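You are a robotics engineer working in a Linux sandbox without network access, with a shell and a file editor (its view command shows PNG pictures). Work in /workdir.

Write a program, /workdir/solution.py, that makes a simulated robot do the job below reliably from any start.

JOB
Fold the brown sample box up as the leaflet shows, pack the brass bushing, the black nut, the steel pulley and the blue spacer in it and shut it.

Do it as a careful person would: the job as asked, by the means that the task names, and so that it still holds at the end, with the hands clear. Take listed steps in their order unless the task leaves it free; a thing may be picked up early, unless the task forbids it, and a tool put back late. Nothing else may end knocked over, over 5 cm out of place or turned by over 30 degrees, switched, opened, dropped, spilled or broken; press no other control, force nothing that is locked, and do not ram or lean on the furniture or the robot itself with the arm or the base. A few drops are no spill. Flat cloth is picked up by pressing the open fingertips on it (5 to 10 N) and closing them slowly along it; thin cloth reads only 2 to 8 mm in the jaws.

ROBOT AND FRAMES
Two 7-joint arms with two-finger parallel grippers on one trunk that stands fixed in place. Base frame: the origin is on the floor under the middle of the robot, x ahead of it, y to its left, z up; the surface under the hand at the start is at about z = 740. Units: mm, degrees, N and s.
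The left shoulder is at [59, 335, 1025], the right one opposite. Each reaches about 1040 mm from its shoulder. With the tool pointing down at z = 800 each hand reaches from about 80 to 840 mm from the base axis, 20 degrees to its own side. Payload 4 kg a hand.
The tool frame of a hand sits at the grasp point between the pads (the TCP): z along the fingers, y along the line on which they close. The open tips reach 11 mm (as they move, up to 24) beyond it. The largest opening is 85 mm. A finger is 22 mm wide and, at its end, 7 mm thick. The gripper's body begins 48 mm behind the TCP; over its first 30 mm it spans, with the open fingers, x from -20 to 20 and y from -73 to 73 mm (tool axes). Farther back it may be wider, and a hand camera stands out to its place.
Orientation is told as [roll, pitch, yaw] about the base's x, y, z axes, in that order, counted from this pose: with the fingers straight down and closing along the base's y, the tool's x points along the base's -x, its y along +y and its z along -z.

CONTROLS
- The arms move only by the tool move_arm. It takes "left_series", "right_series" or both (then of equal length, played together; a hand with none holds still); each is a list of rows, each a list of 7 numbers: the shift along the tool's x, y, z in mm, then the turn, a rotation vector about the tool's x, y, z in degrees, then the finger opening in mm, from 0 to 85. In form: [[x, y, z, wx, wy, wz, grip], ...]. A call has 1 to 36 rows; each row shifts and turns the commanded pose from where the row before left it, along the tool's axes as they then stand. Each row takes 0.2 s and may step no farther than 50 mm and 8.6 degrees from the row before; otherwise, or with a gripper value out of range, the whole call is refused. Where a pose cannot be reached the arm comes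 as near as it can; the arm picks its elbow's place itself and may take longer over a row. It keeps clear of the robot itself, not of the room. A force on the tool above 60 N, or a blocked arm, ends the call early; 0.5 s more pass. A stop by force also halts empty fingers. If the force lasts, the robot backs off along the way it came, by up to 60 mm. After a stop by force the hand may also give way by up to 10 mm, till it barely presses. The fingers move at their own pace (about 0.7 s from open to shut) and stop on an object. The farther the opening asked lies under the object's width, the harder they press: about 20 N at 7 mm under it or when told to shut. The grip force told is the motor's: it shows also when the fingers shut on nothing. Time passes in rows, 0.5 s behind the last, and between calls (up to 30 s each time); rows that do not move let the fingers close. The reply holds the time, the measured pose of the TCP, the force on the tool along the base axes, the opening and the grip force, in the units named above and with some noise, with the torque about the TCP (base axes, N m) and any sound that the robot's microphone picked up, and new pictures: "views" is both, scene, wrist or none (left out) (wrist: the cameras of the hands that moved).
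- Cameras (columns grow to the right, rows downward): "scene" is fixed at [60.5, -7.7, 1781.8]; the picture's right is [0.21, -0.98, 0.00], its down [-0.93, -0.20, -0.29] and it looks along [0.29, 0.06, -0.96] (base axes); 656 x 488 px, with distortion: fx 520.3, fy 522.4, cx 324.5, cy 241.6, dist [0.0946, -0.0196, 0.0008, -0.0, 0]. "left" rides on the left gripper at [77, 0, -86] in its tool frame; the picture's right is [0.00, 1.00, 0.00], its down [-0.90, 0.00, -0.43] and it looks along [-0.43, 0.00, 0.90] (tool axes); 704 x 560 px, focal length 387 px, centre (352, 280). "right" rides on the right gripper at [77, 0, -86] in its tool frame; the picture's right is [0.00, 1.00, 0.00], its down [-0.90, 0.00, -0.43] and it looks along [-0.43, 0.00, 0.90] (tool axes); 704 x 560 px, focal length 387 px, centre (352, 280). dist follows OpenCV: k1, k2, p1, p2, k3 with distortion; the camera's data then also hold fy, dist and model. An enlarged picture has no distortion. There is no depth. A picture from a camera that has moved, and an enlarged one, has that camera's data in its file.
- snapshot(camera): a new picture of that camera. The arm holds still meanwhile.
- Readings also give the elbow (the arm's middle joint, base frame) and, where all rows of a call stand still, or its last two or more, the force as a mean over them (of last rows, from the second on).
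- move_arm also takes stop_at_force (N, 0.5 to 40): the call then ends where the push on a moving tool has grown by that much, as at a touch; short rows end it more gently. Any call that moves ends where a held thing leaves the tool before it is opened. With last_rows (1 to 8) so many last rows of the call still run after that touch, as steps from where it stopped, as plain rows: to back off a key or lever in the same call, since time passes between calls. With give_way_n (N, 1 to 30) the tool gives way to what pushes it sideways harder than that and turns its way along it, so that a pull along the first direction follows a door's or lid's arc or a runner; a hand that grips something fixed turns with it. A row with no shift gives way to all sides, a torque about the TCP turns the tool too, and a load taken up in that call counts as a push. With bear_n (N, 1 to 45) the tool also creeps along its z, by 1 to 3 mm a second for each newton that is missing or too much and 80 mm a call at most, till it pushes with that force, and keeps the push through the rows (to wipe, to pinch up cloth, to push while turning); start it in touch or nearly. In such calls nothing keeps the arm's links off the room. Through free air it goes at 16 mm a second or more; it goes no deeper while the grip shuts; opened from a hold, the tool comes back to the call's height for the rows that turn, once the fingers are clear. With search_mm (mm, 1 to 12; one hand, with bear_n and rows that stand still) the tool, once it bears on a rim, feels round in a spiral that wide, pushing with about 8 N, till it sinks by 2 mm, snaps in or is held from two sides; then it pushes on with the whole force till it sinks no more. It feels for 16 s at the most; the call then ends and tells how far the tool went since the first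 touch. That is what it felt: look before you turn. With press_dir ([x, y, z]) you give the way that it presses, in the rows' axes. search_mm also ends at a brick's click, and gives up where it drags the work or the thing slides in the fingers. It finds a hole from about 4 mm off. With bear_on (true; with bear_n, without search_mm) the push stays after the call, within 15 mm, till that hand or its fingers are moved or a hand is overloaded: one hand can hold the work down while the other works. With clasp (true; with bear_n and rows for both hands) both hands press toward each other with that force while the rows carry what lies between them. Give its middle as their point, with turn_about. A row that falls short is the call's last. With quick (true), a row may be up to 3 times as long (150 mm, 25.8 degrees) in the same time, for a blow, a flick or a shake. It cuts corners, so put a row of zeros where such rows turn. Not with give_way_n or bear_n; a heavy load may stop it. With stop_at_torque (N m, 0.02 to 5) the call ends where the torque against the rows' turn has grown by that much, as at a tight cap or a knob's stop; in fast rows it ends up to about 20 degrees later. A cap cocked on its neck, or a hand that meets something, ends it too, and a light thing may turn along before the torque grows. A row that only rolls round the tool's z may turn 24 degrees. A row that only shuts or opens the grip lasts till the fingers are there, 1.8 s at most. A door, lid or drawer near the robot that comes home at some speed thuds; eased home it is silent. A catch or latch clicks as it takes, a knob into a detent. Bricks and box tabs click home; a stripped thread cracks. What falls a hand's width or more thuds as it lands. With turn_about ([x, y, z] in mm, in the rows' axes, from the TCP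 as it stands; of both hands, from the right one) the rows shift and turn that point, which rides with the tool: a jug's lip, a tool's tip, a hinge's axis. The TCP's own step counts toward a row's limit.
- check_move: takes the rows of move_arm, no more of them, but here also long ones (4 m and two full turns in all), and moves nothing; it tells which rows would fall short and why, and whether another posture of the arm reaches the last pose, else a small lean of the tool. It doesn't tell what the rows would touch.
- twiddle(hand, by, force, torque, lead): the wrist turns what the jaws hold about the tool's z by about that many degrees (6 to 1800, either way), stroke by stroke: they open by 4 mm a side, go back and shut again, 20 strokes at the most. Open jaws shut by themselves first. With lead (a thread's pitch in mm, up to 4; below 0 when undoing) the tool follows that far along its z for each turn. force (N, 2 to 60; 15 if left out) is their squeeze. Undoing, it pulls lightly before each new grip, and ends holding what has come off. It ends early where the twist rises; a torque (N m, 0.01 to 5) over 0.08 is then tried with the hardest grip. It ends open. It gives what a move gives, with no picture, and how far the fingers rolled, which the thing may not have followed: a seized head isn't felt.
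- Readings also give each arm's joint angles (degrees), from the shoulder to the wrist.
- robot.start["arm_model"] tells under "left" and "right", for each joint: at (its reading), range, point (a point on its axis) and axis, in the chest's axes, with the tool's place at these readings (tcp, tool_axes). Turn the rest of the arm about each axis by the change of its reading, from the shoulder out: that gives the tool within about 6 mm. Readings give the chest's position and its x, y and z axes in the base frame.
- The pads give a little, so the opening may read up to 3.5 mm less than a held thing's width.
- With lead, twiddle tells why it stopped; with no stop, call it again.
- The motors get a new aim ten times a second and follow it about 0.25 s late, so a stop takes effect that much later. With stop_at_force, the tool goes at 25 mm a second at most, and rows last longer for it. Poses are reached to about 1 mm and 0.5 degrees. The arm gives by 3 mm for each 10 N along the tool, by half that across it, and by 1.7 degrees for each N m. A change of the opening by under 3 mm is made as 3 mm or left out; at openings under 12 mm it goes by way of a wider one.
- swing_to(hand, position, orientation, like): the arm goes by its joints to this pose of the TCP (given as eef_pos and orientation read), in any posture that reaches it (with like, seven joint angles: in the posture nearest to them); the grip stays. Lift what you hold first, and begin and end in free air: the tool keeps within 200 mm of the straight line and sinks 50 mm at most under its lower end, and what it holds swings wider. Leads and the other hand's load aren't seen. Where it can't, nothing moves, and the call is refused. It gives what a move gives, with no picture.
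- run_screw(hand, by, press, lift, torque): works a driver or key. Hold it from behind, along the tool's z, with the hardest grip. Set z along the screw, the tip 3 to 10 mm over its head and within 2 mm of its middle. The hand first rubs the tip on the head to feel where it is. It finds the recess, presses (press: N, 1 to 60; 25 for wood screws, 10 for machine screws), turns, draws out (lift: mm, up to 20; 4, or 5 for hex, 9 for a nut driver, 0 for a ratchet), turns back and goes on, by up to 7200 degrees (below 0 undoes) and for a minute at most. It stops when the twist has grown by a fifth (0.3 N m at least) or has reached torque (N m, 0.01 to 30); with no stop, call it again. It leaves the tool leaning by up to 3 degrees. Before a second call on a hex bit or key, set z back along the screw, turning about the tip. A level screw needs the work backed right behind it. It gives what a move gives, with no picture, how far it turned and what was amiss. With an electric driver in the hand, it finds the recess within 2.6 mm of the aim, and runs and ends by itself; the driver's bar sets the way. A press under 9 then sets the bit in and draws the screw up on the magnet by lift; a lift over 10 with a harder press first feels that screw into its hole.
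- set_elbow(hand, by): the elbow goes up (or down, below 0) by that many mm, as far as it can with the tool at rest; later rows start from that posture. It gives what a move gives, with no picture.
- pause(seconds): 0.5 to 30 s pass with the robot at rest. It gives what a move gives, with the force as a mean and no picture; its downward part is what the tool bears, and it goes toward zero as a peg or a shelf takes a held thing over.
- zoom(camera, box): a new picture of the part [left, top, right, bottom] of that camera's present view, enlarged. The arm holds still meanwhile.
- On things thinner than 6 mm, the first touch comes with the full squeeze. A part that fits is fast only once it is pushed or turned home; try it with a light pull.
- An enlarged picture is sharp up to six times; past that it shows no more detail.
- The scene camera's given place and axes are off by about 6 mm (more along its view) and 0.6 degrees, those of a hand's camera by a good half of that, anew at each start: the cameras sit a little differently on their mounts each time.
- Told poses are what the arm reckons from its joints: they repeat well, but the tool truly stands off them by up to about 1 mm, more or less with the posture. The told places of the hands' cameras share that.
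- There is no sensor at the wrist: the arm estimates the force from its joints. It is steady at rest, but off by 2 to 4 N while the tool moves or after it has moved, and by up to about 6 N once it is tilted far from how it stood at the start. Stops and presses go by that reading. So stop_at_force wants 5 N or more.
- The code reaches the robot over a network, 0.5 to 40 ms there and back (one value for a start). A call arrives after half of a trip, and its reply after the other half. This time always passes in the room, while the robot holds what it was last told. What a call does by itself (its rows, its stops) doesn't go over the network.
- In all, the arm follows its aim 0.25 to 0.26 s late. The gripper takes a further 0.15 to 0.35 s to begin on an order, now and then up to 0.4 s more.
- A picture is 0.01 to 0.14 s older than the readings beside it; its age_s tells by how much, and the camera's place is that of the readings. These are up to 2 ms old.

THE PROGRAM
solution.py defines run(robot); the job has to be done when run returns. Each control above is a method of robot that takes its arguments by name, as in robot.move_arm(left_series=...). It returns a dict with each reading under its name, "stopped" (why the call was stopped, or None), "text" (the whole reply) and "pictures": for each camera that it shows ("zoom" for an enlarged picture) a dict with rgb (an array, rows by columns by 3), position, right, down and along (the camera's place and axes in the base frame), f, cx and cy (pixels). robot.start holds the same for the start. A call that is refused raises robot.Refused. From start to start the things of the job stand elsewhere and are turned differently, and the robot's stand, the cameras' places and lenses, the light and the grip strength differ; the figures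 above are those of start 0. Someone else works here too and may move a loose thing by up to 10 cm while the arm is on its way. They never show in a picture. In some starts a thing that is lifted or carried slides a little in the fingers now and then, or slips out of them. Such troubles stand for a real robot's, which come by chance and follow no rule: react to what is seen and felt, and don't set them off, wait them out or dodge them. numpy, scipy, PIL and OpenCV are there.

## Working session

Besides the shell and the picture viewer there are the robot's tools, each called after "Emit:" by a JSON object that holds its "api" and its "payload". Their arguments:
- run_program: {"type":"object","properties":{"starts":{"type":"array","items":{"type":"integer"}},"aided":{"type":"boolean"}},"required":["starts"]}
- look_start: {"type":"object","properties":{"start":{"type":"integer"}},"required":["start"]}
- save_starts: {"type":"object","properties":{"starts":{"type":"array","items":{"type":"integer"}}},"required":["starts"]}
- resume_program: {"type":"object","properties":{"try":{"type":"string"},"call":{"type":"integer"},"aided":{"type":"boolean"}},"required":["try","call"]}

Start 0 reads:
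time: 0.0
left_eef_pos: [490.7, 233.0, 1068.1]
left_orientation: [0.1, 0.0, 0.0]
left_contact_force: [0.0, 0.0, 0.0]
left_ft_torque: [0.0, 0.0, 0.0]
left_width: 85.1
left_gripper_force: 0.2
left_joint angles: [-15.4, 23.3, -42.9, 79.5, 15.8, 83.3, 153.0]
left_elbow: [215.1, 380.0, 1413.2]
right_eef_pos: [449.7, -95.5, 1067.3]
right_orientation: [0.1, -0.1, 0.0]
right_contact_force: [0.0, 0.0, 0.0]
right_ft_torque: [0.0, 0.0, 0.0]
right_width: 85.1
right_gripper_force: 0.0
right_joint angles: [13.6, 22.1, -26.3, 77.4, 9.7, 82.6, 140.5]
right_elbow: [213.0, -299.1, 1416.1]
chest position: [0.1, 0.0, 1024.8]
chest axes: [[1.0, 0.0, 0.0], [0.0, 1.0, 0.0], [0.0, 0.0, 1.0]]
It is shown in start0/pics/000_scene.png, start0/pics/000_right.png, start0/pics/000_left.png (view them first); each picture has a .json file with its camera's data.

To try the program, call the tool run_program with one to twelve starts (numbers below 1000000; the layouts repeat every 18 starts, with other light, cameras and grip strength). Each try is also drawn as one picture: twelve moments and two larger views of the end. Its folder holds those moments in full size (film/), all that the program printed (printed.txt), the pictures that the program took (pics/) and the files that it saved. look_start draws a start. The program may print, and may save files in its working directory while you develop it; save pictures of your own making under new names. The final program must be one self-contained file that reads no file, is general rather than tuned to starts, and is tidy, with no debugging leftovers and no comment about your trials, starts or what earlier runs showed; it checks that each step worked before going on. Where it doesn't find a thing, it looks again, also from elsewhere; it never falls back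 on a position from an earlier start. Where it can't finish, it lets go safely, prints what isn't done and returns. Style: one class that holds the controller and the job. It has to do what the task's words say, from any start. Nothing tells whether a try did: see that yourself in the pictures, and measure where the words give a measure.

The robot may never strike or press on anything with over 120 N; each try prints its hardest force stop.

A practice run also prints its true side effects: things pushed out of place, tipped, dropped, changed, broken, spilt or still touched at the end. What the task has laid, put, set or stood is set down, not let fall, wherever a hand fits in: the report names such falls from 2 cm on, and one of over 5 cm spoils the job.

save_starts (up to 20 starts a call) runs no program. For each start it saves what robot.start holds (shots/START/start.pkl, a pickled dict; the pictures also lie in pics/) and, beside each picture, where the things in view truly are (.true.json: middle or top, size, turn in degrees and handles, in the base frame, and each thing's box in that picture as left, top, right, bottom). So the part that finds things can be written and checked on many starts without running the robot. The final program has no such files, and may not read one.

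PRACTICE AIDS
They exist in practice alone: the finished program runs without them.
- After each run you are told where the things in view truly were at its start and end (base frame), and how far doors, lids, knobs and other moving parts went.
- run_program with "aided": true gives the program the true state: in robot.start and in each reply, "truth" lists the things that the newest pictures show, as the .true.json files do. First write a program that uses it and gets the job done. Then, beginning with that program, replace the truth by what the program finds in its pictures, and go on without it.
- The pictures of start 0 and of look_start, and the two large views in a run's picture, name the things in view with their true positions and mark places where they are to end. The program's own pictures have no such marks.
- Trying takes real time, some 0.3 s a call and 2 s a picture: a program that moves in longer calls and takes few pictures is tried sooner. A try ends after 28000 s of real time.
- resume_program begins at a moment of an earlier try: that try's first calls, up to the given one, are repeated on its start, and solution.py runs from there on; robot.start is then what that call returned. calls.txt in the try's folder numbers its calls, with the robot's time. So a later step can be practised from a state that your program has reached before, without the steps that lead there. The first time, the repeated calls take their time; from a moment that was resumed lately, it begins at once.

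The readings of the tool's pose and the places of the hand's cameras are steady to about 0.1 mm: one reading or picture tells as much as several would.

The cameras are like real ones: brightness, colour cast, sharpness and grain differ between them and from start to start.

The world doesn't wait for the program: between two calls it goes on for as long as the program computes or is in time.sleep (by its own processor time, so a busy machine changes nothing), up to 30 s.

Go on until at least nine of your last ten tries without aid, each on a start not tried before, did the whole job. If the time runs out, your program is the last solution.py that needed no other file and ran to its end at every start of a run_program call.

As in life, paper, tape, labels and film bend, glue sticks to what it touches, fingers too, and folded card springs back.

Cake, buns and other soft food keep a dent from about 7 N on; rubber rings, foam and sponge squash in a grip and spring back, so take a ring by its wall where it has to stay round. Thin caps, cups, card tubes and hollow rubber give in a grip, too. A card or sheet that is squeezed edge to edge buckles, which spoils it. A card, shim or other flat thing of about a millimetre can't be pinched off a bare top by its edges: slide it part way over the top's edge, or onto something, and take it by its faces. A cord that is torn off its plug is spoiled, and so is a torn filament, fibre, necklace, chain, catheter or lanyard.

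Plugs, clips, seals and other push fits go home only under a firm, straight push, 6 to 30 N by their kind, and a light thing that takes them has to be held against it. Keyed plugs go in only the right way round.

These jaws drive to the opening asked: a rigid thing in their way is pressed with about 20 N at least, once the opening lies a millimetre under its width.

```bash
cd /workdir; ls -laR . | head -100; cat start0/pics/*.json
```

```text
.:
total 16
drwxr-xr-x  4 agent agent 4096 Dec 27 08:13 .
drwxr-xr-x 22 root  root  4096 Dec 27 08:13 ..
drwxr-xr-x  2 agent agent 4096 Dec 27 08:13 pics
drwxr-xr-x  3 agent agent 4096 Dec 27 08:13 start0

./pics:
total 8
drwxr-xr-x 2 agent agent 4096 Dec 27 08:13 .
drwxr-xr-x 4 agent agent 4096 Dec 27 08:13 ..

./start0:
total 12
drwxr-xr-x 3 agent agent 4096 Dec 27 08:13 .
drwxr-xr-x 4 agent agent 4096 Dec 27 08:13 ..
drwxr-xr-x 2 agent agent 4096 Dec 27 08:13 pics

./start0/pics:
total 1308
drwxr-xr-x 2 agent agent   4096 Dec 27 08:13 .
drwxr-xr-x 3 agent agent   4096 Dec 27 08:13 ..
-rw-r--r-- 1 agent agent    188 Jan  1  1970 000_left.json
-rw-r--r-- 1 agent agent 418394 Jan  1  1970 000_left.png
-rw-r--r-- 1 agent agent    191 Jan  1  1970 000_right.json
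-rw-r--r-- 1 agent agent 473488 Jan  1  1970 000_right.png
-rw-r--r-- 1 agent agent    268 Jan  1  1970 000_scene.json
-rw-r--r-- 1 agent agent 418069 Jan  1  1970 000_scene.png
{"position": [413.2, 233.4, 1153.4], "right": [0.0006, 1.0, 0.0014], "down": [0.9029, -0.0011, 0.43], "along": [0.43, 0.001, -0.9029], "f": 386.8, "cx": 352.0, "cy": 280.0, "age_s": 0.108}{"position": [373.2, -95.8, 1153.3], "right": [-0.0, 1.0, 0.0013], "down": [0.9022, -0.0005, 0.4312], "along": [0.4312, 0.0012, -0.9022], "f": 386.8, "cx": 352.0, "cy": 280.0, "age_s": 0.107}{"position": [60.5, -7.7, 1781.8], "right": [0.2128, -0.9771, 0.0], "down": [-0.9336, -0.2034, -0.295], "along": [0.2883, 0.0628, -0.9555], "f": 520.3, "cx": 324.5, "cy": 241.6, "fy": 522.4, "dist": [0.0946, -0.0196, 0.0008, -0.0, 0], "model": "radial", "age_s": 0.11}
```

View /workdir/start0/pics/000_scene.png

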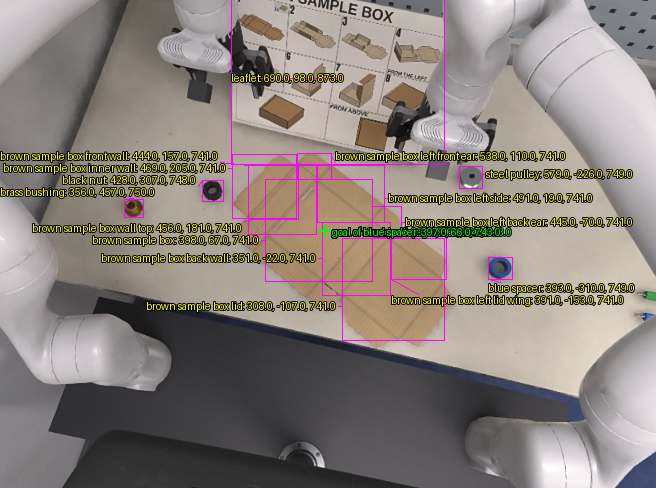

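View /workdir/start0/pics/000_right.png

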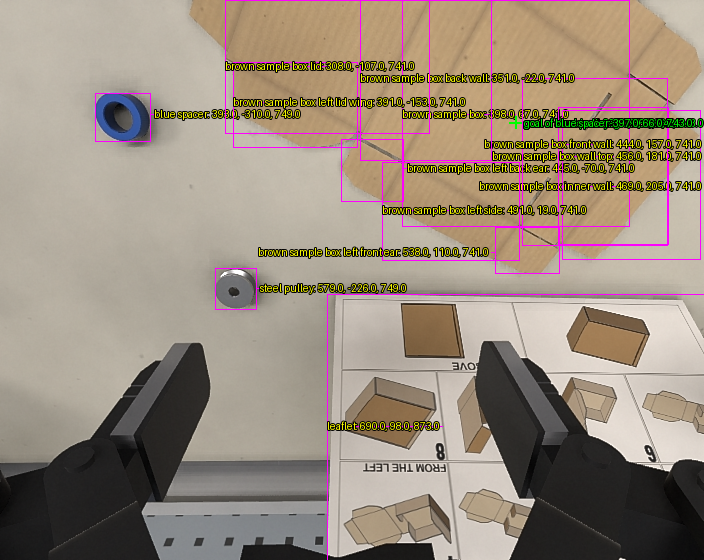

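View /workdir/start0/pics/000_left.png

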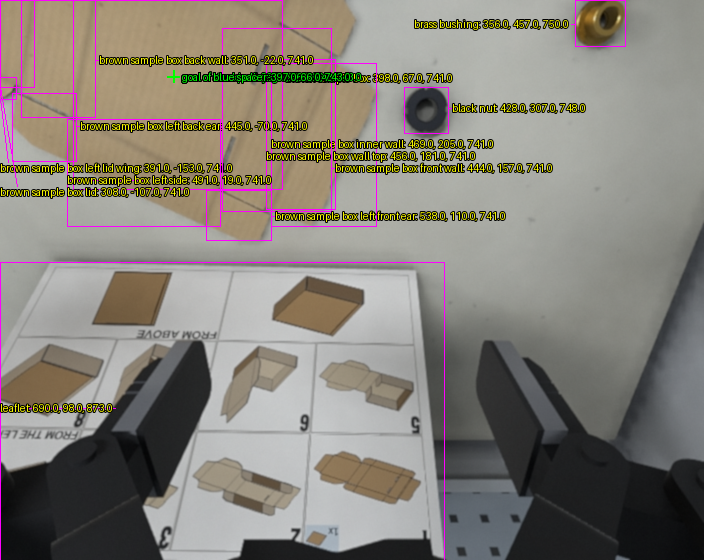

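Emit:
{"api": "save_starts", "payload": {"starts": [0,1,2,3,4,5,6,7,8,9,10,11,12,13,14,15,16,17]}}

```text
shots/0: start.pkl, pics/000_scene.true.json, pics/000_right.true.json, pics/000_left.true.json
shots/1: start.pkl, pics/000_scene.true.json, pics/000_right.true.json, pics/000_left.true.json
shots/2: start.pkl, pics/000_scene.true.json, pics/000_right.true.json, pics/000_left.true.json
shots/3: start.pkl, pics/000_scene.true.json, pics/000_right.true.json, pics/000_left.true.json
shots/4: start.pkl, pics/000_scene.true.json, pics/000_right.true.json, pics/000_left.true.json
shots/5: start.pkl, pics/000_scene.true.json, pics/000_right.true.json, pics/000_left.true.json
shots/6: start.pkl, pics/000_scene.true.json, pics/000_right.true.json, pics/000_left.true.json
shots/7: start.pkl, pics/000_scene.true.json, pics/000_right.true.json, pics/000_left.true.json
shots/8: start.pkl, pics/000_scene.true.json, pics/000_right.true.json, pics/000_left.true.json
shots/9: start.pkl, pics/000_scene.true.json, pics/000_right.true.json, pics/000_left.true.json
shots/10: start.pkl, pics/000_scene.true.json, pics/000_right.true.json, pics/000_left.true.json
shots/11: start.pkl, pics/000_scene.true.json, pics/000_right.true.json, pics/000_left.true.json
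shots/12: start.pkl, pics/000_scene.true.json, pics/000_right.true.json, pics/000_left.true.json
shots/13: start.pkl, pics/000_scene.true.json, pics/000_right.true.json, pics/000_left.true.json
shots/14: start.pkl, pics/000_scene.true.json, pics/000_right.true.json, pics/000_left.true.json
shots/15: start.pkl, pics/000_scene.true.json, pics/000_right.true.json, pics/000_left.true.json
shots/16: start.pkl, pics/000_scene.true.json, pics/000_right.true.json, pics/000_left.true.json
shots/17: start.pkl, pics/000_scene.true.json, pics/000_right.true.json, pics/000_left.true.json
```

```bash
cd /workdir; ls -R shots | head -40; nproc; free -g; python3 -c "import mujoco" ; python3 --version; pip list 2>/dev/null
```

```text
shots:
0
1
10
11
12
13
14
15
16
17
2
3
4
5
6
7
8
9

shots/0:
pics
start.pkl

shots/0/pics:
000_left.json
000_left.png
000_left.true.json
000_right.json
000_right.png
000_right.true.json
000_scene.json
000_scene.png
000_scene.true.json

shots/1:
pics
start.pkl

shots/1/pics:
2
               total        used        free      shared  buff/cache   available
Mem:               3           0           3           0           0           3
Swap:              0           0           0
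Python 3.13.15
```

```bash
cd /workdir; cat shots/0/pics/000_scene.true.json; echo; python3 -c "
import pickle
d=pickle.load(open('shots/0/start.pkl','rb'))
for k,v in d.items():
    if k=='pictures':
        for c,p in v.items(): print(c,{a:(b.shape if hasattr(b,'shape') and a=='rgb' else b) for a,b in p.items()})
    else: print(k,':',v)
"; python3 -c "import numpy, scipy, cv2, PIL; print(numpy.__version__, scipy.__version__, cv2.__version__)"; python3 -c "import matplotlib"
```

```text
{"time_s": 0.0, "things": [{"name": "brown sample box", "centre": [398.0, 67.0, 741.0], "size": [163.0, 153.0, 3.0], "yaw": 153.0, "tilt": 0, "foot_top_z": [740.0, 743.0], "box": [265, 179, 372, 281]}, {"name": "brass bushing", "centre": [356.0, 457.0, 750.0], "size": [38.0, 38.0, 20.0], "yaw": 89.0, "tilt": 0, "foot_top_z": [740.0, 760.0], "box": [124, 199, 143, 217]}, {"name": "brown sample box inside", "top": [397.0, 66.0, 743.0], "size": [136.0, 116.0], "yaw": 153.0}, {"name": "black nut", "centre": [428.0, 307.0, 748.0], "size": [40.0, 40.0, 17.0], "yaw": 138.0, "tilt": 0, "foot_top_z": [740.0, 757.0], "box": [202, 180, 223, 201]}, {"name": "steel pulley", "centre": [579.0, -226.0, 749.0], "size": [44.0, 44.0, 18.0], "yaw": 157.0, "tilt": 0, "foot_top_z": [740.0, 758.0], "box": [459, 166, 482, 188]}, {"name": "blue spacer", "centre": [393.0, -310.0, 749.0], "size": [42.0, 42.0, 18.0], "yaw": 96.0, "tilt": 0, "foot_top_z": [740.0, 758.0], "box": [488, 257, 512, 279]}, {"name": "brown sample box left back ear", "centre": [445.0, -70.0, 741.0], "handles": [[427.0, -84.0, 741.0]], "moves": "turns", "axis": [-0.89, 0.46, 0.0], "pivot": [458.0, -46.0, 741.0], "now": 0.0, "shut_open": [90.0, 0.0], "box": [372, 206, 401, 237]}, {"name": "brown sample box inner wall", "centre": [469.0, 205.0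, 741.0], "handles": [[476.0, 219.0, 741.0]], "moves": "turns", "axis": [0.89, -0.46, 0.0], "pivot": [458.0, 184.0, 741.0], "now": 0.0, "shut_open": [90.0, 0.0], "box": [232, 154, 296, 218]}, {"name": "brown sample box wall top", "centre": [456.0, 181.0, 741.0], "moves": "turns", "axis": [0.89, -0.46, 0.0], "pivot": [455.0, 178.0, 741.0], "now": -0.0, "shut_open": [90.0, 0.0], "box": [248, 165, 298, 219]}, {"name": "brown sample box left lid wing", "centre": [391.0, -153.0, 741.0], "handles": [[398.0, -169.0, 741.0]], "moves": "turns", "axis": [-0.46, -0.89, 0.0], "pivot": [376.0, -142.0, 741.0], "now": 0.0, "shut_open": [90.0, 0.0], "box": [391, 236, 446, 279]}, {"name": "brown sample box front wall", "centre": [444.0, 157.0, 741.0], "moves": "turns", "axis": [0.89, -0.46, 0.0], "pivot": [433.0, 136.0, 741.0], "now": -0.0, "shut_open": [90.0, 0.0], "box": [248, 165, 316, 234]}, {"name": "leaflet", "centre": [690.0, 98.0, 873.0], "size": [420.0, 193.0, 265.0], "yaw": -92.0, "tilt": 0, "foot_top_z": [740.0, 1005.0], "box": [231, -7, 444, 164]}, {"name": "brown sample box left side", "centre": [491.0, 19.0, 741.0], "moves": "turns", "axis": [-0.46, -0.89, 0.0], "pivot": [470.0, 30.0, 741.0], "now": -0.0, "shut_open": [90.0, 0.0], "box": [317, 165, 384, 222]}, {"name": "brown sample box back wall", "centre": [351.0, -22.0, 741.0], "moves": "turns", "axis": [-0.89, 0.46, 0.0], "pivot": [362.0, -1.0, 741.0], "now": -0.0, "shut_open": [90.0, 0.0], "box": [322, 222, 390, 295]}, {"name": "brown sample box left front ear", "centre": [538.0, 110.0, 741.0], "handles": [[540.0, 135.0, 741.0]], "moves": "turns", "axis": [0.89, -0.46, 0.0], "pivot": [526.0, 84.0, 741.0], "now": -0.0, "shut_open": [90.0, 0.0], "box": [297, 153, 331, 179]}, {"name": "brown sample box lid", "centre": [308.0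, -107.0, 741.0], "moves": "turns", "axis": [-0.89, 0.46, 0.0], "pivot": [340.0, -43.0, 741.0], "now": 0.0, "shut_open": [90.0, 0.0], "box": [342, 238, 444, 340]}]}
stopped : None
text : time: 0.0
left_eef_pos: [490.7, 233.0, 1068.1]
left_orientation: [0.1, 0.0, 0.0]
left_contact_force: [0.0, 0.0, 0.0]
left_ft_torque: [0.0, 0.0, 0.0]
left_width: 85.1
left_gripper_force: 0.2
left_joint angles: [-15.4, 23.3, -42.9, 79.5, 15.8, 83.3, 153.0]
left_elbow: [215.1, 380.0, 1413.2]
right_eef_pos: [449.7, -95.5, 1067.3]
right_orientation: [0.1, -0.1, 0.0]
right_contact_force: [0.0, 0.0, 0.0]
right_ft_torque: [0.0, 0.0, 0.0]
right_width: 85.1
right_gripper_force: 0.0
right_joint angles: [13.6, 22.1, -26.3, 77.4, 9.7, 82.6, 140.5]
right_elbow: [213.0, -299.1, 1416.1]
chest position: [0.1, 0.0, 1024.8]
chest axes: [[1.0, 0.0, 0.0], [0.0, 1.0, 0.0], [0.0, 0.0, 1.0]]
time : 0.0
left_eef_pos : [490.7, 233.0, 1068.1]
left_orientation : [0.1, 0.0, 0.0]
left_contact_force : [0.0, 0.0, 0.0]
left_ft_torque : [0.0, 0.0, 0.0]
left_width : 85.1
left_gripper_force : 0.2
left_joint angles : [-15.4, 23.3, -42.9, 79.5, 15.8, 83.3, 153.0]
left_elbow : [215.1, 380.0, 1413.2]
right_eef_pos : [449.7, -95.5, 1067.3]
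right_orientation : [0.1, -0.1, 0.0]
right_contact_force : [0.0, 0.0, 0.0]
right_ft_torque : [0.0, 0.0, 0.0]
right_width : 85.1
right_gripper_force : 0.0
right_joint angles : [13.6, 22.1, -26.3, 77.4, 9.7, 82.6, 140.5]
right_elbow : [213.0, -299.1, 1416.1]
chest position : [0.1, 0.0, 1024.8]
chest axes : [[1.0, 0.0, 0.0], [0.0, 1.0, 0.0], [0.0, 0.0, 1.0]]
scene {'position': array([  60.5,   -7.7, 1781.8]), 'right': array([ 0.2128, -0.9771,  0.    ]), 'down': array([-0.9336, -0.2034, -0.295 ]), 'along': array([ 0.2883,  0.0628, -0.9555]), 'f': 520.3, 'cx': 324.5, 'cy': 241.6, 'fy': 522.4, 'dist': array([ 0.0946, -0.0196,  0.0008, -0.    ,  0.    ]), 'model': 'radial', 'age_s': 0.11, 'rgb': (488, 656, 3)}
right {'position': array([ 373.2,  -95.8, 1153.3]), 'right': array([-0.    ,  1.    ,  0.0013]), 'down': array([ 9.022e-01, -5.000e-04,  4.312e-01]), 'along': array([ 0.4312,  0.0012, -0.9022]), 'f': 386.8, 'cx': 352.0, 'cy': 280.0, 'age_s': 0.107, 'rgb': (560, 704, 3)}
left {'position': array([ 413.2,  233.4, 1153.4]), 'right': array([6.0e-04, 1.0e+00, 1.4e-03]), 'down': array([ 0.9029, -0.0011,  0.43  ]), 'along': array([ 0.43  ,  0.001 , -0.9029]), 'f': 386.8, 'cx': 352.0, 'cy': 280.0, 'age_s': 0.108, 'rgb': (560, 704, 3)}
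arm_model : {'left': {'at': [-15.44, 23.34, -42.95, 79.48, 15.83, 83.27, 153.04], 'range': [[-175.0, 175.0], [-126.0, 126.0], [-175.0, 175.0], [2.0, 145.0], [-175.0, 175.0], [-117.0, 117.0], [-175.0, 175.0]], 'point': [[60.0, 330.0, -128.4], [58.6, 335.2, 0.0], [137.2, 363.5, 193.2], [214.9, 380.2, 388.1], [396.8, 280.7, 365.3], [490.5, 232.8, 352.8], [490.4, 232.8, 185.4]], 'axis': [[0.0, 0.0, -1.0], [-0.2663, 0.9639, 0.0], [0.3819, 0.1055, 0.9182], [0.4081, 0.8721, -0.2699], [0.885, -0.4505, -0.1175], [0.4538, 0.8911, 0.0011], [0.0002, 0.0011, -1.0]], 'slides': [False, False, False, False, False, False, False], 'tcp': [490.5, 233.0, 43.3], 'tool_axes': [[-1.0, 0.0005, -0.0002], [0.0005, 1.0, 0.0011], [0.0002, 0.0011, -1.0]]}, 'right': {'at': [13.62, 22.08, -26.29, 77.43, 9.68, 82.58, 140.54], 'range': [[-175.0, 175.0], [-126.0, 126.0], [-175.0, 175.0], [2.0, 145.0], [-175.0, 175.0], [-117.0, 117.0], [-175.0, 175.0]], 'point': [[60.0, -330.0, -128.4], [61.3, -335.2, 0.0], [139.6, -322.8, 194.9], [212.6, -299.2, 391.0], [368.3, -162.9, 365.5], [449.3, -96.0, 352.0], [449.5, -95.7, 184.5]], 'axis': [[0.0, 0.0, 1.0], [-0.2355, 0.9719, 0.0], [-0.3653, -0.0885, -0.9267], [-0.6101, 0.7746, 0.1665], [-0.7657, -0.6305, 0.1273], [-0.6357, 0.772, -0.0003], [-0.0016, -0.0009, 1.0]], 'slides': [False, False, False, False, False, False, False], 'tcp': [449.7, -95.5, 42.5], 'tool_axes': [[-1.0, -0.0001, -0.0016], [-0.0001, 1.0, 0.0009], [0.0016, 0.0009, -1.0]]}}
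2.3.5 1.16.1 4.12.0Traceback (most recent call last):
  File "<string>", line 1, in <module>
    import matplotlib
ModuleNotFoundError: No module named 'matplotlib'
```

```bash
cd /workdir; python3 -c "
import cv2, numpy as np
ims=[cv2.imread(f'shots/{i}/pics/000_scene.png') for i in range(18)]
for k in range(3):
    s=ims[k*6:k*6+6]
    cv2.imwrite(f'pics/sheet{k}.png', np.vstack([np.hstack(s[:3]),np.hstack(s[3:])]))
"
```

```text
(no output)
```

```bash
cd /workdir; python3 -c "import mujoco; print(mujoco.__version__)"; python3 -c "
import json
for i in range(18):
    t=json.load(open(f'shots/{i}/pics/000_scene.true.json'))['things']
    print(i)
    for x in t:
        if 'size' in x: print('   ',x['name'],x.get('centre',x.get('top')),x['size'],x['yaw'])
"
```

```text
3.10.0
0
    brown sample box [398.0, 67.0, 741.0] [163.0, 153.0, 3.0] 153.0
    brass bushing [356.0, 457.0, 750.0] [38.0, 38.0, 20.0] 89.0
    brown sample box inside [397.0, 66.0, 743.0] [136.0, 116.0] 153.0
    black nut [428.0, 307.0, 748.0] [40.0, 40.0, 17.0] 138.0
    steel pulley [579.0, -226.0, 749.0] [44.0, 44.0, 18.0] 157.0
    blue spacer [393.0, -310.0, 749.0] [42.0, 42.0, 18.0] 96.0
    leaflet [690.0, 98.0, 873.0] [420.0, 193.0, 265.0] -92.0
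1
    brown sample box [494.0, 105.0, 741.0] [163.0, 153.0, 3.0] -177.0
    brass bushing [532.0, 311.0, 750.0] [38.0, 38.0, 20.0] -109.0
    brown sample box inside [494.0, 104.0, 743.0] [136.0, 116.0] -177.0
    black nut [417.0, 313.0, 748.0] [40.0, 40.0, 17.0] -1.0
    steel pulley [374.0, -336.0, 749.0] [44.0, 44.0, 18.0] -69.0
    blue spacer [512.0, -312.0, 749.0] [42.0, 42.0, 18.0] 151.0
2
    brown sample box [401.0, -33.0, 741.0] [163.0, 153.0, 3.0] 172.0
    brass bushing [296.0, 250.0, 750.0] [38.0, 38.0, 20.0] -139.0
    brown sample box inside [401.0, -34.0, 743.0] [136.0, 116.0] 172.0
    black nut [458.0, 258.0, 748.0] [40.0, 40.0, 17.0] -18.0
    steel pulley [514.0, -327.0, 749.0] [44.0, 44.0, 18.0] 147.0
    blue spacer [470.0, -452.0, 749.0] [42.0, 42.0, 18.0] -40.0
    leaflet [656.0, 48.0, 873.0] [420.0, 193.0, 265.0] -89.0
3
    brown sample box [385.0, 141.0, 741.0] [163.0, 153.0, 3.0] 5.0
    brass bushing [518.0, 502.0, 750.0] [38.0, 38.0, 20.0] -176.0
    brown sample box inside [385.0, 143.0, 743.0] [136.0, 116.0] 5.0
    black nut [575.0, 376.0, 748.0] [40.0, 40.0, 17.0] -138.0
    steel pulley [382.0, -255.0, 749.0] [44.0, 44.0, 18.0] 53.0
    blue spacer [620.0, 88.0, 749.0] [42.0, 42.0, 18.0] -141.0
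4
    brown sample box [392.0, 86.0, 741.0] [163.0, 153.0, 3.0] -158.0
    brass bushing [513.0, 325.0, 750.0] [38.0, 38.0, 20.0] -24.0
    brown sample box inside [392.0, 85.0, 743.0] [136.0, 116.0] -158.0
    black nut [653.0, 338.0, 748.0] [40.0, 40.0, 17.0] -118.0
    steel pulley [331.0, -243.0, 749.0] [44.0, 44.0, 18.0] 119.0
    blue spacer [578.0, -343.0, 749.0] [42.0, 42.0, 18.0] -118.0
5
    brown sample box [501.0, 57.0, 741.0] [163.0, 153.0, 3.0] -144.0
    brass bushing [489.0, 419.0, 750.0] [38.0, 38.0, 20.0] 67.0
    brown sample box inside [502.0, 55.0, 743.0] [136.0, 116.0] -144.0
    black nut [564.0, 343.0, 748.0] [40.0, 40.0, 17.0] -149.0
    steel pulley [558.0, -265.0, 749.0] [44.0, 44.0, 18.0] -56.0
    blue spacer [637.0, -320.0, 749.0] [42.0, 42.0, 18.0] 120.0
6
    brown sample box [369.0, 33.0, 741.0] [163.0, 153.0, 3.0] 159.0
    brass bushing [355.0, 335.0, 750.0] [38.0, 38.0, 20.0] 171.0
    brown sample box inside [369.0, 31.0, 743.0] [136.0, 116.0] 159.0
    black nut [504.0, 312.0, 748.0] [40.0, 40.0, 17.0] -43.0
    steel pulley [564.0, -93.0, 749.0] [44.0, 44.0, 18.0] 99.0
    blue spacer [462.0, -271.0, 749.0] [42.0, 42.0, 18.0] 175.0
    leaflet [734.0, 22.0, 873.0] [420.0, 193.0, 265.0] -89.0
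7
    brown sample box [492.0, 53.0, 741.0] [163.0, 153.0, 3.0] 176.0
    brass bushing [339.0, 261.0, 750.0] [38.0, 38.0, 20.0] -23.0
    brown sample box inside [492.0, 52.0, 743.0] [136.0, 116.0] 176.0
    black nut [549.0, 292.0, 748.0] [40.0, 40.0, 17.0] 130.0
    steel pulley [474.0, -336.0, 749.0] [44.0, 44.0, 18.0] 35.0
    blue spacer [635.0, -339.0, 749.0] [42.0, 42.0, 18.0] 59.0
8
    brown sample box [383.0, -41.0, 741.0] [163.0, 153.0, 3.0] 168.0
    brass bushing [578.0, 299.0, 750.0] [38.0, 38.0, 20.0] 125.0
    brown sample box inside [383.0, -43.0, 743.0] [136.0, 116.0] 168.0
    black nut [385.0, 273.0, 748.0] [40.0, 40.0, 17.0] -70.0
    steel pulley [467.0, -482.0, 749.0] [44.0, 44.0, 18.0] 36.0
    blue spacer [349.0, -436.0, 749.0] [42.0, 42.0, 18.0] -111.0
9
    brown sample box [495.0, 18.0, 741.0] [163.0, 153.0, 3.0] 49.0
    brass bushing [448.0, 400.0, 750.0] [38.0, 38.0, 20.0] -80.0
    brown sample box inside [494.0, 19.0, 743.0] [136.0, 116.0] 49.0
    black nut [613.0, 204.0, 748.0] [40.0, 40.0, 17.0] 17.0
    steel pulley [462.0, -340.0, 749.0] [44.0, 44.0, 18.0] 170.0
    blue spacer [394.0, -164.0, 749.0] [42.0, 42.0, 18.0] 41.0
10
    brown sample box [541.0, 52.0, 741.0] [163.0, 153.0, 3.0] -173.0
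    brass bushing [525.0, 303.0, 750.0] [38.0, 38.0, 20.0] -129.0
    brown sample box inside [542.0, 50.0, 743.0] [136.0, 116.0] -173.0
    black nut [615.0, 303.0, 748.0] [40.0, 40.0, 17.0] -13.0
    steel pulley [457.0, -292.0, 749.0] [44.0, 44.0, 18.0] 93.0
    blue spacer [495.0, -366.0, 749.0] [42.0, 42.0, 18.0] -20.0
11
    brown sample box [490.0, 133.0, 741.0] [163.0, 153.0, 3.0] 162.0
    brass bushing [351.0, 317.0, 750.0] [38.0, 38.0, 20.0] -76.0
    brown sample box inside [489.0, 132.0, 743.0] [136.0, 116.0] 162.0
    black nut [551.0, 367.0, 748.0] [40.0, 40.0, 17.0] -69.0
    steel pulley [437.0, -312.0, 749.0] [44.0, 44.0, 18.0] -179.0
    blue spacer [580.0, -280.0, 749.0] [42.0, 42.0, 18.0] 100.0
12
    brown sample box [414.0, 45.0, 741.0] [163.0, 153.0, 3.0] -178.0
    brass bushing [615.0, 244.0, 750.0] [38.0, 38.0, 20.0] 145.0
    brown sample box inside [414.0, 43.0, 743.0] [136.0, 116.0] -178.0
    black nut [607.0, 132.0, 748.0] [40.0, 40.0, 17.0] -98.0
    steel pulley [294.0, -296.0, 749.0] [44.0, 44.0, 18.0] -67.0
    blue spacer [400.0, -359.0, 749.0] [42.0, 42.0, 18.0] 98.0
13
    brown sample box [380.0, 199.0, 741.0] [163.0, 153.0, 3.0] -178.0
    brass bushing [550.0, 431.0, 750.0] [38.0, 38.0, 20.0] -100.0
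    brown sample box inside [380.0, 197.0, 743.0] [136.0, 116.0] -178.0
    black nut [462.0, 398.0, 748.0] [40.0, 40.0, 17.0] 174.0
    steel pulley [243.0, -234.0, 749.0] [44.0, 44.0, 18.0] -6.0
    blue spacer [453.0, -282.0, 749.0] [42.0, 42.0, 18.0] -88.0
14
    brown sample box [499.0, -65.0, 741.0] [163.0, 153.0, 3.0] 17.0
    brass bushing [579.0, 277.0, 750.0] [38.0, 38.0, 20.0] -112.0
    brown sample box inside [498.0, -63.0, 743.0] [136.0, 116.0] 17.0
    black nut [429.0, 333.0, 748.0] [40.0, 40.0, 17.0] -174.0
    steel pulley [613.0, -265.0, 749.0] [44.0, 44.0, 18.0] -92.0
    blue spacer [750.0, -359.0, 749.0] [42.0, 42.0, 18.0] 153.0
15
    brown sample box [482.0, 12.0, 741.0] [163.0, 153.0, 3.0] -179.0
    brass bushing [529.0, 275.0, 750.0] [38.0, 38.0, 20.0] 60.0
    brown sample box inside [482.0, 10.0, 743.0] [136.0, 116.0] -179.0
    black nut [406.0, 284.0, 748.0] [40.0, 40.0, 17.0] -50.0
    steel pulley [311.0, -339.0, 749.0] [44.0, 44.0, 18.0] 165.0
    blue spacer [532.0, -352.0, 749.0] [42.0, 42.0, 18.0] 38.0
    leaflet [721.0, 32.0, 873.0] [420.0, 193.0, 265.0] -84.0
16
    brown sample box [407.0, -123.0, 741.0] [163.0, 153.0, 3.0] -144.0
    brass bushing [519.0, 238.0, 750.0] [38.0, 38.0, 20.0] 55.0
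    brown sample box inside [408.0, -125.0, 743.0] [136.0, 116.0] -144.0
    black nut [451.0, 287.0, 748.0] [40.0, 40.0, 17.0] 3.0
    steel pulley [512.0, -468.0, 749.0] [44.0, 44.0, 18.0] 180.0
    blue spacer [324.0, -360.0, 749.0] [42.0, 42.0, 18.0] -114.0
17
    brown sample box [509.0, -28.0, 741.0] [163.0, 153.0, 3.0] -5.0
    brass bushing [431.0, 341.0, 750.0] [38.0, 38.0, 20.0] -6.0
    brown sample box inside [509.0, -27.0, 743.0] [136.0, 116.0] -5.0
    black nut [720.0, 322.0, 748.0] [40.0, 40.0, 17.0] 85.0
    steel pulley [591.0, -392.0, 749.0] [44.0, 44.0, 18.0] -105.0
    blue spacer [752.0, -218.0, 749.0] [42.0, 42.0, 18.0] -139.0
```

View /workdir/pics/sheet0.png

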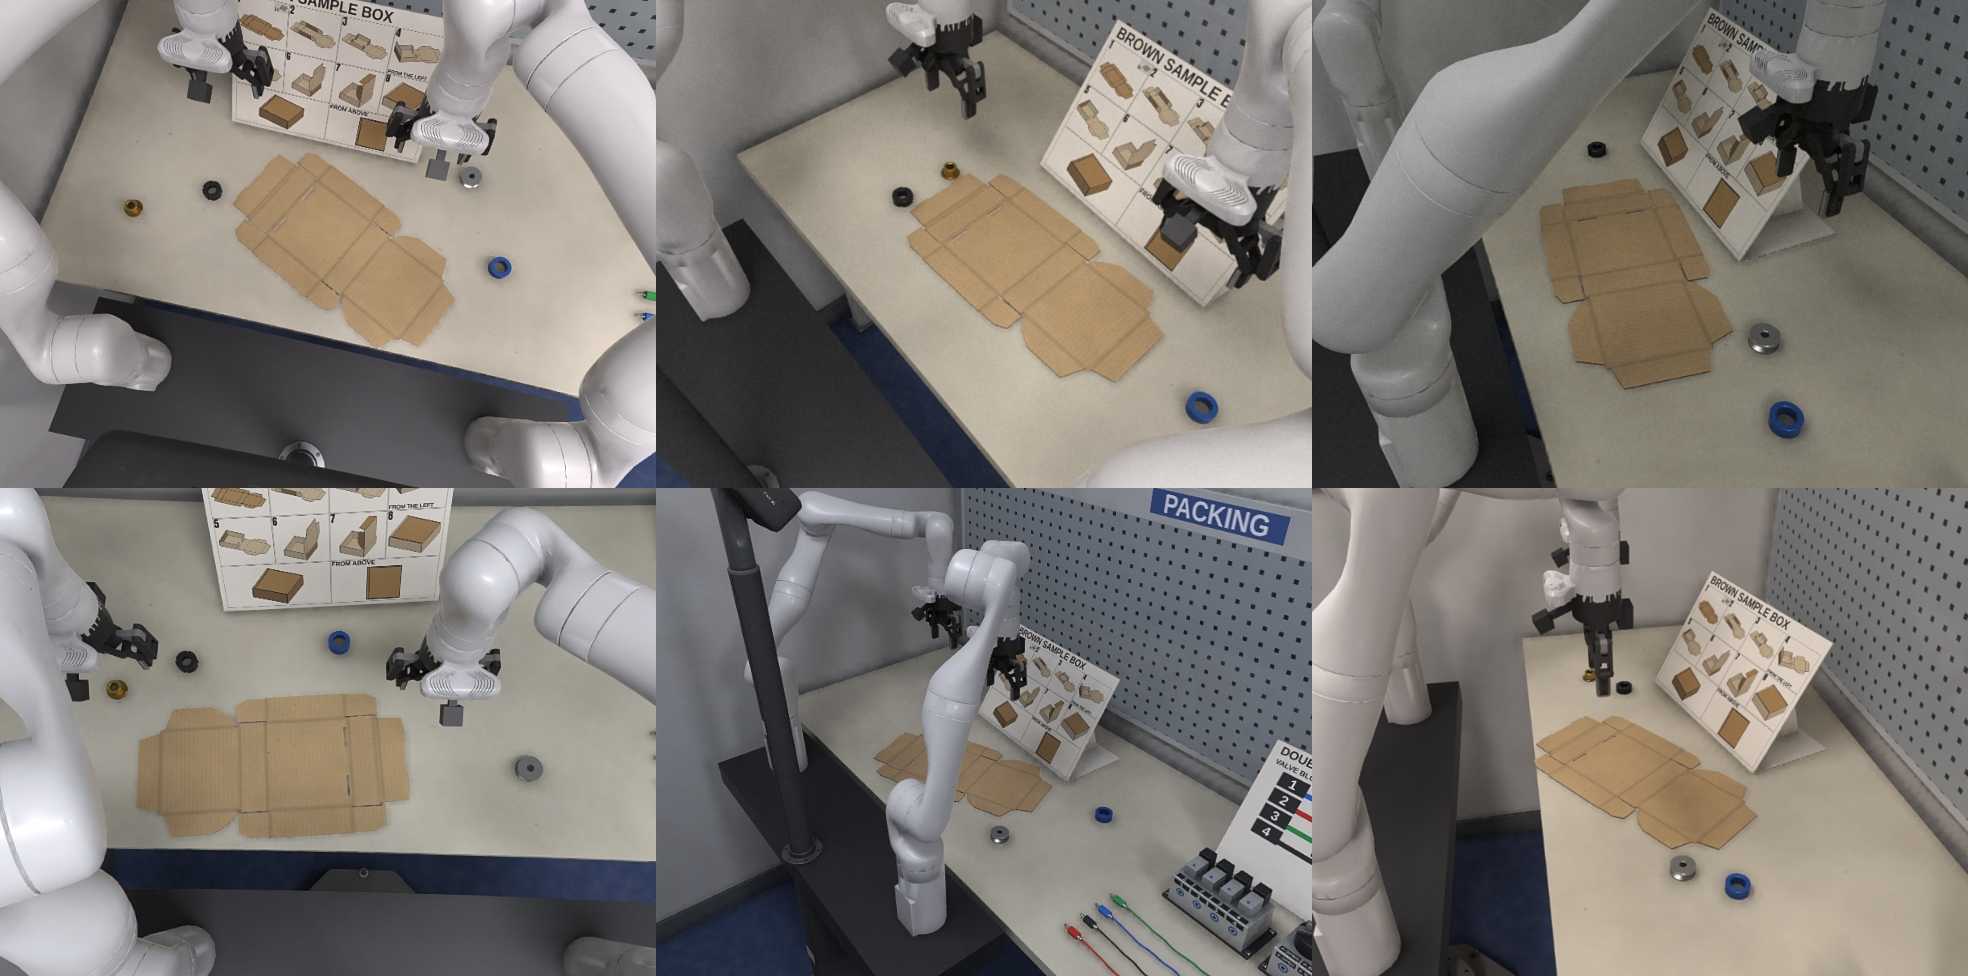

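View /workdir/pics/sheet1.png

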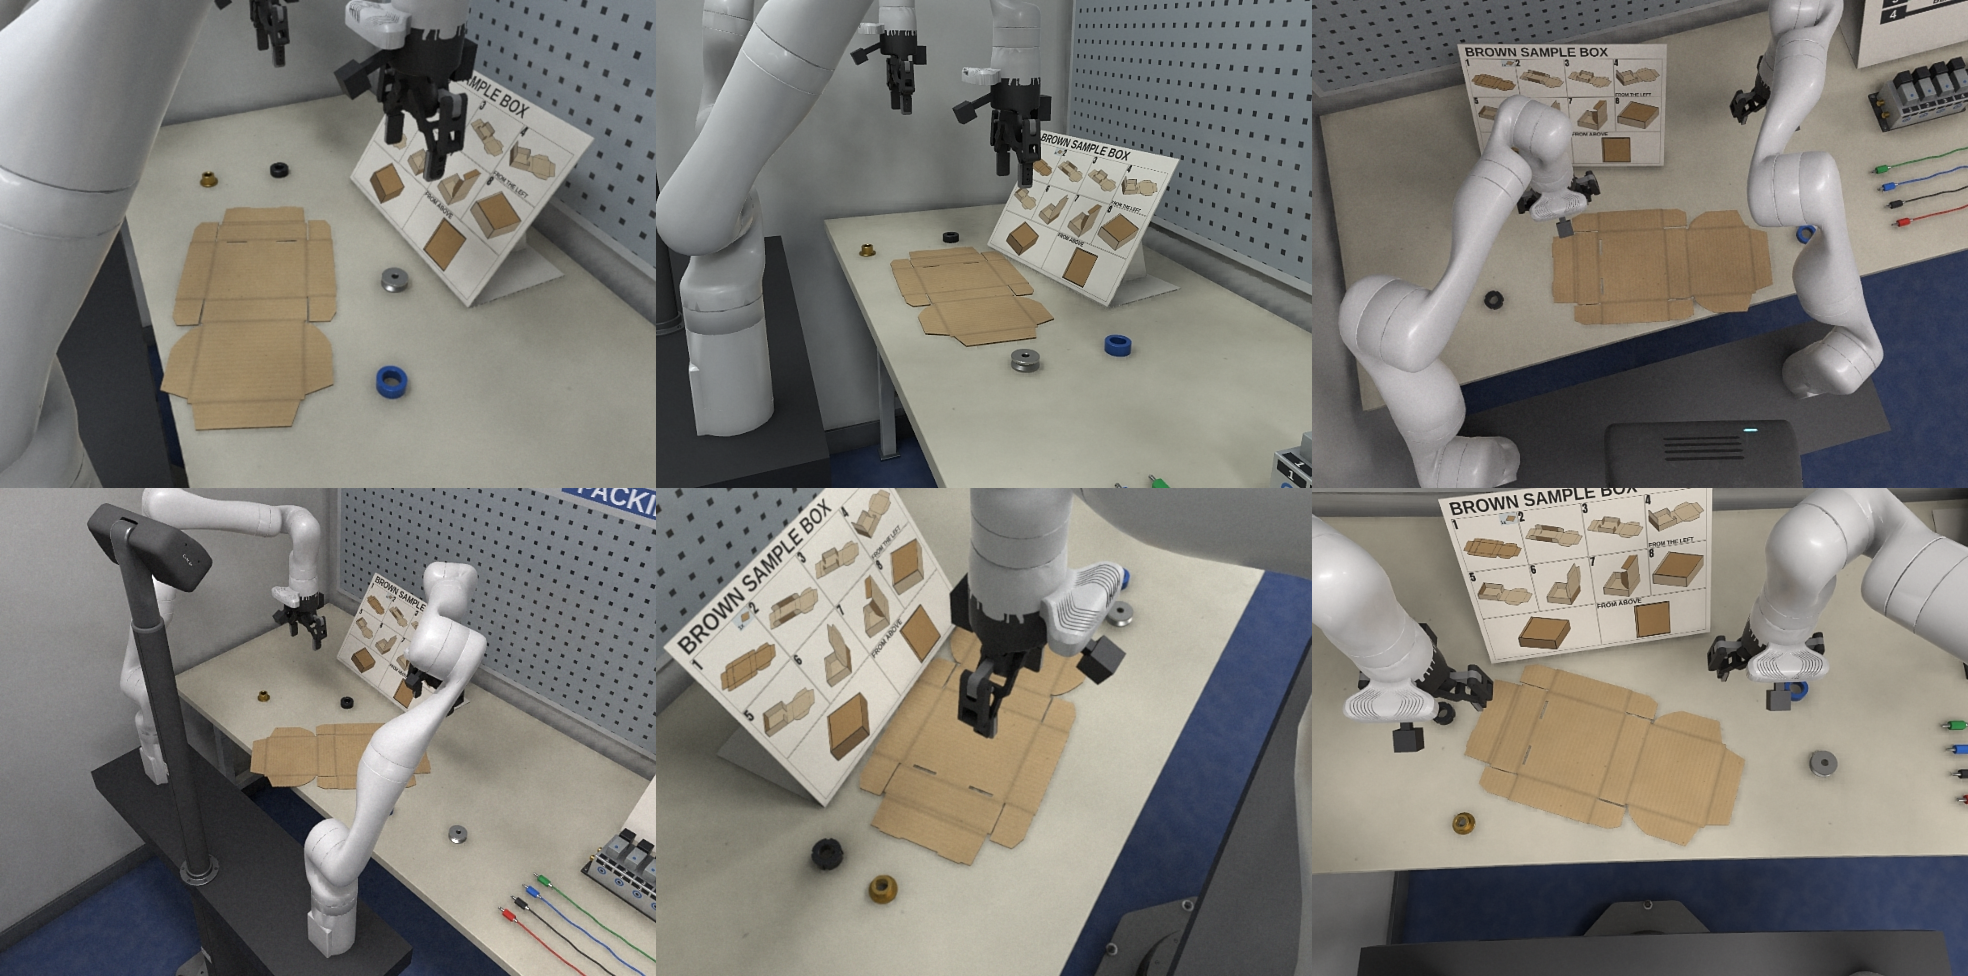

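View /workdir/pics/sheet2.png

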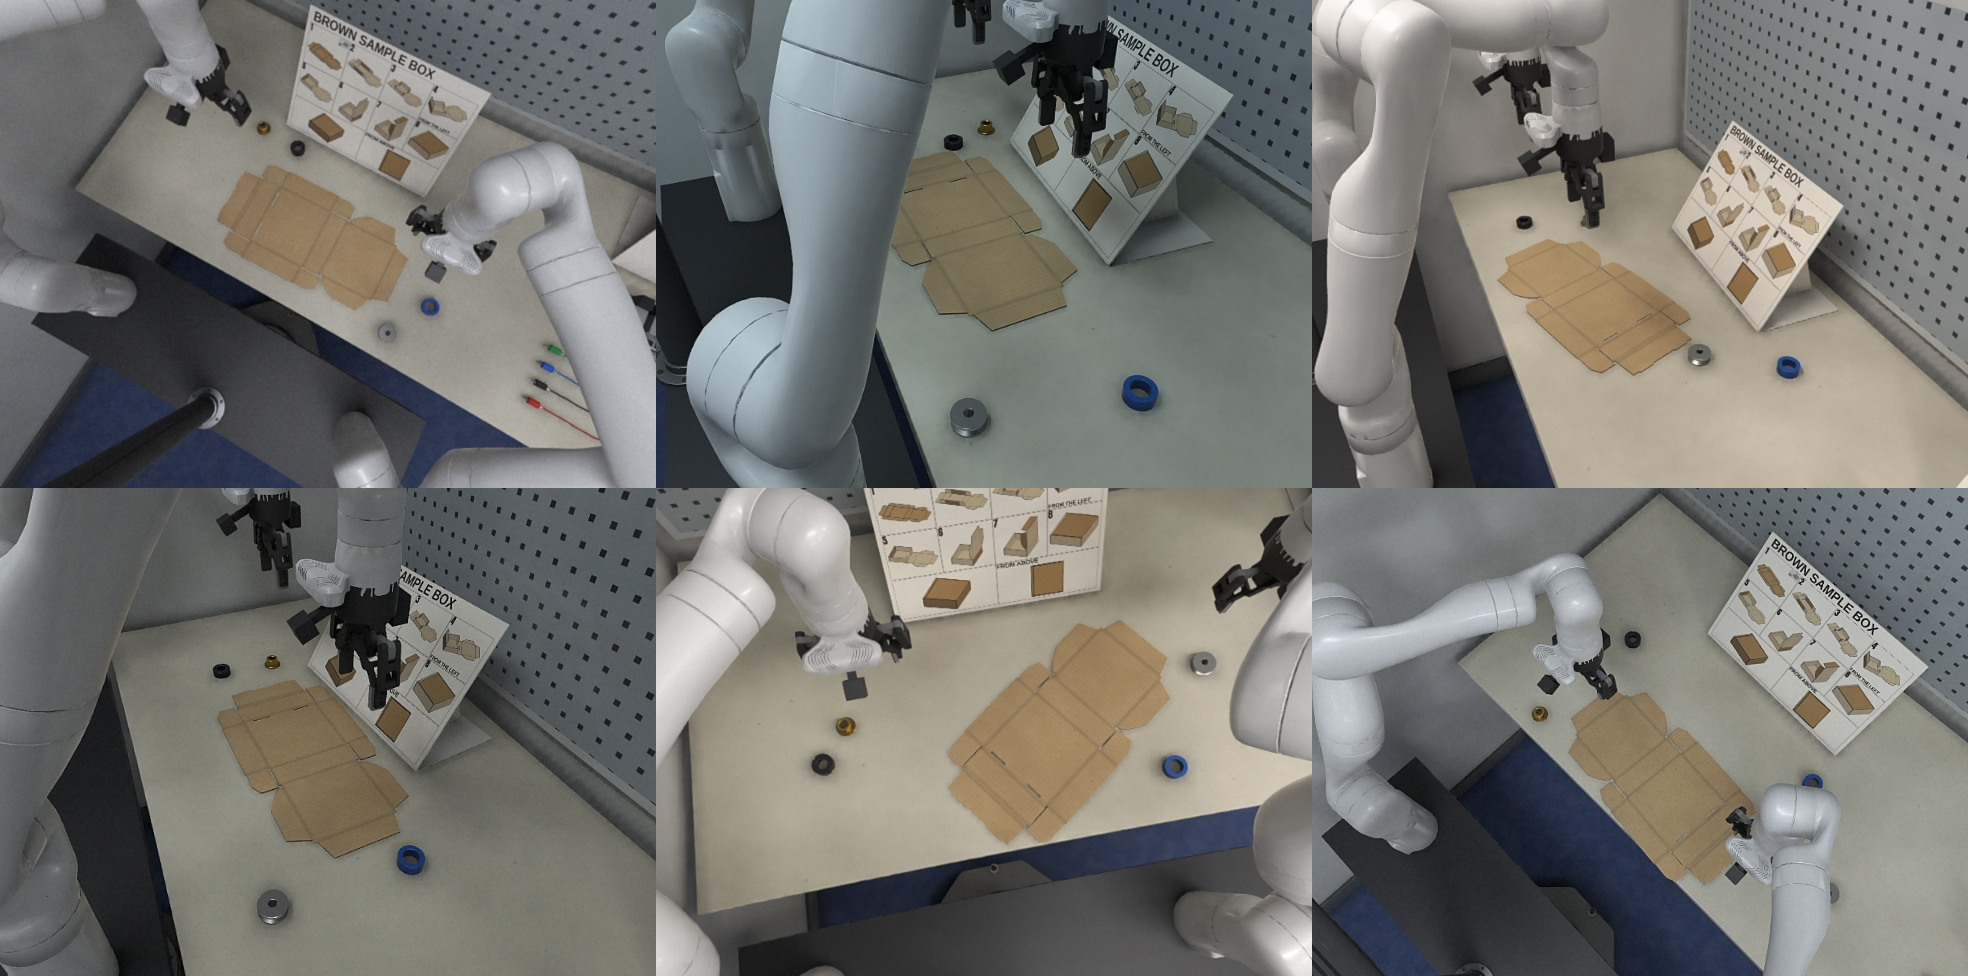

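```bash
cd /workdir; cat > solution.py <<'EOF'
import numpy as np, os, sys, pickle
from scipy.spatial.transform import Rotation as Rot
R0=np.diag([-1.,1,-1])
def run(robot):
    print(os.getcwd(), os.listdir('.'), os.path.exists('/workdir/shots'))
    print([m for m in dir(robot) if not m.startswith('_')])
    for t in robot.start.get('truth',[]): print(t)
    r=robot.swing_to(hand='left',position=[400,420,1100],orientation=[0,0,0])
    print(r['text'])
    r=robot.swing_to(hand='right',position=[400,-420,1100],orientation=[0,0,0])
    print(r['text'])
    r=robot.snapshot(camera='scene')
    print(r.keys())
    for t in r.get('truth',[]): print(t)
    r=robot.zoom(camera='scene',box=[220,0,460,170])
    for bx in ([230,0,340,80],[335,10,450,90],[230,50,340,130],[335,60,450,160]):
        robot.zoom(camera='scene',box=bx)
    r=robot.zoom(camera='scene',box=[220,140,470,360])
EOF
```

```text
(no output)
```

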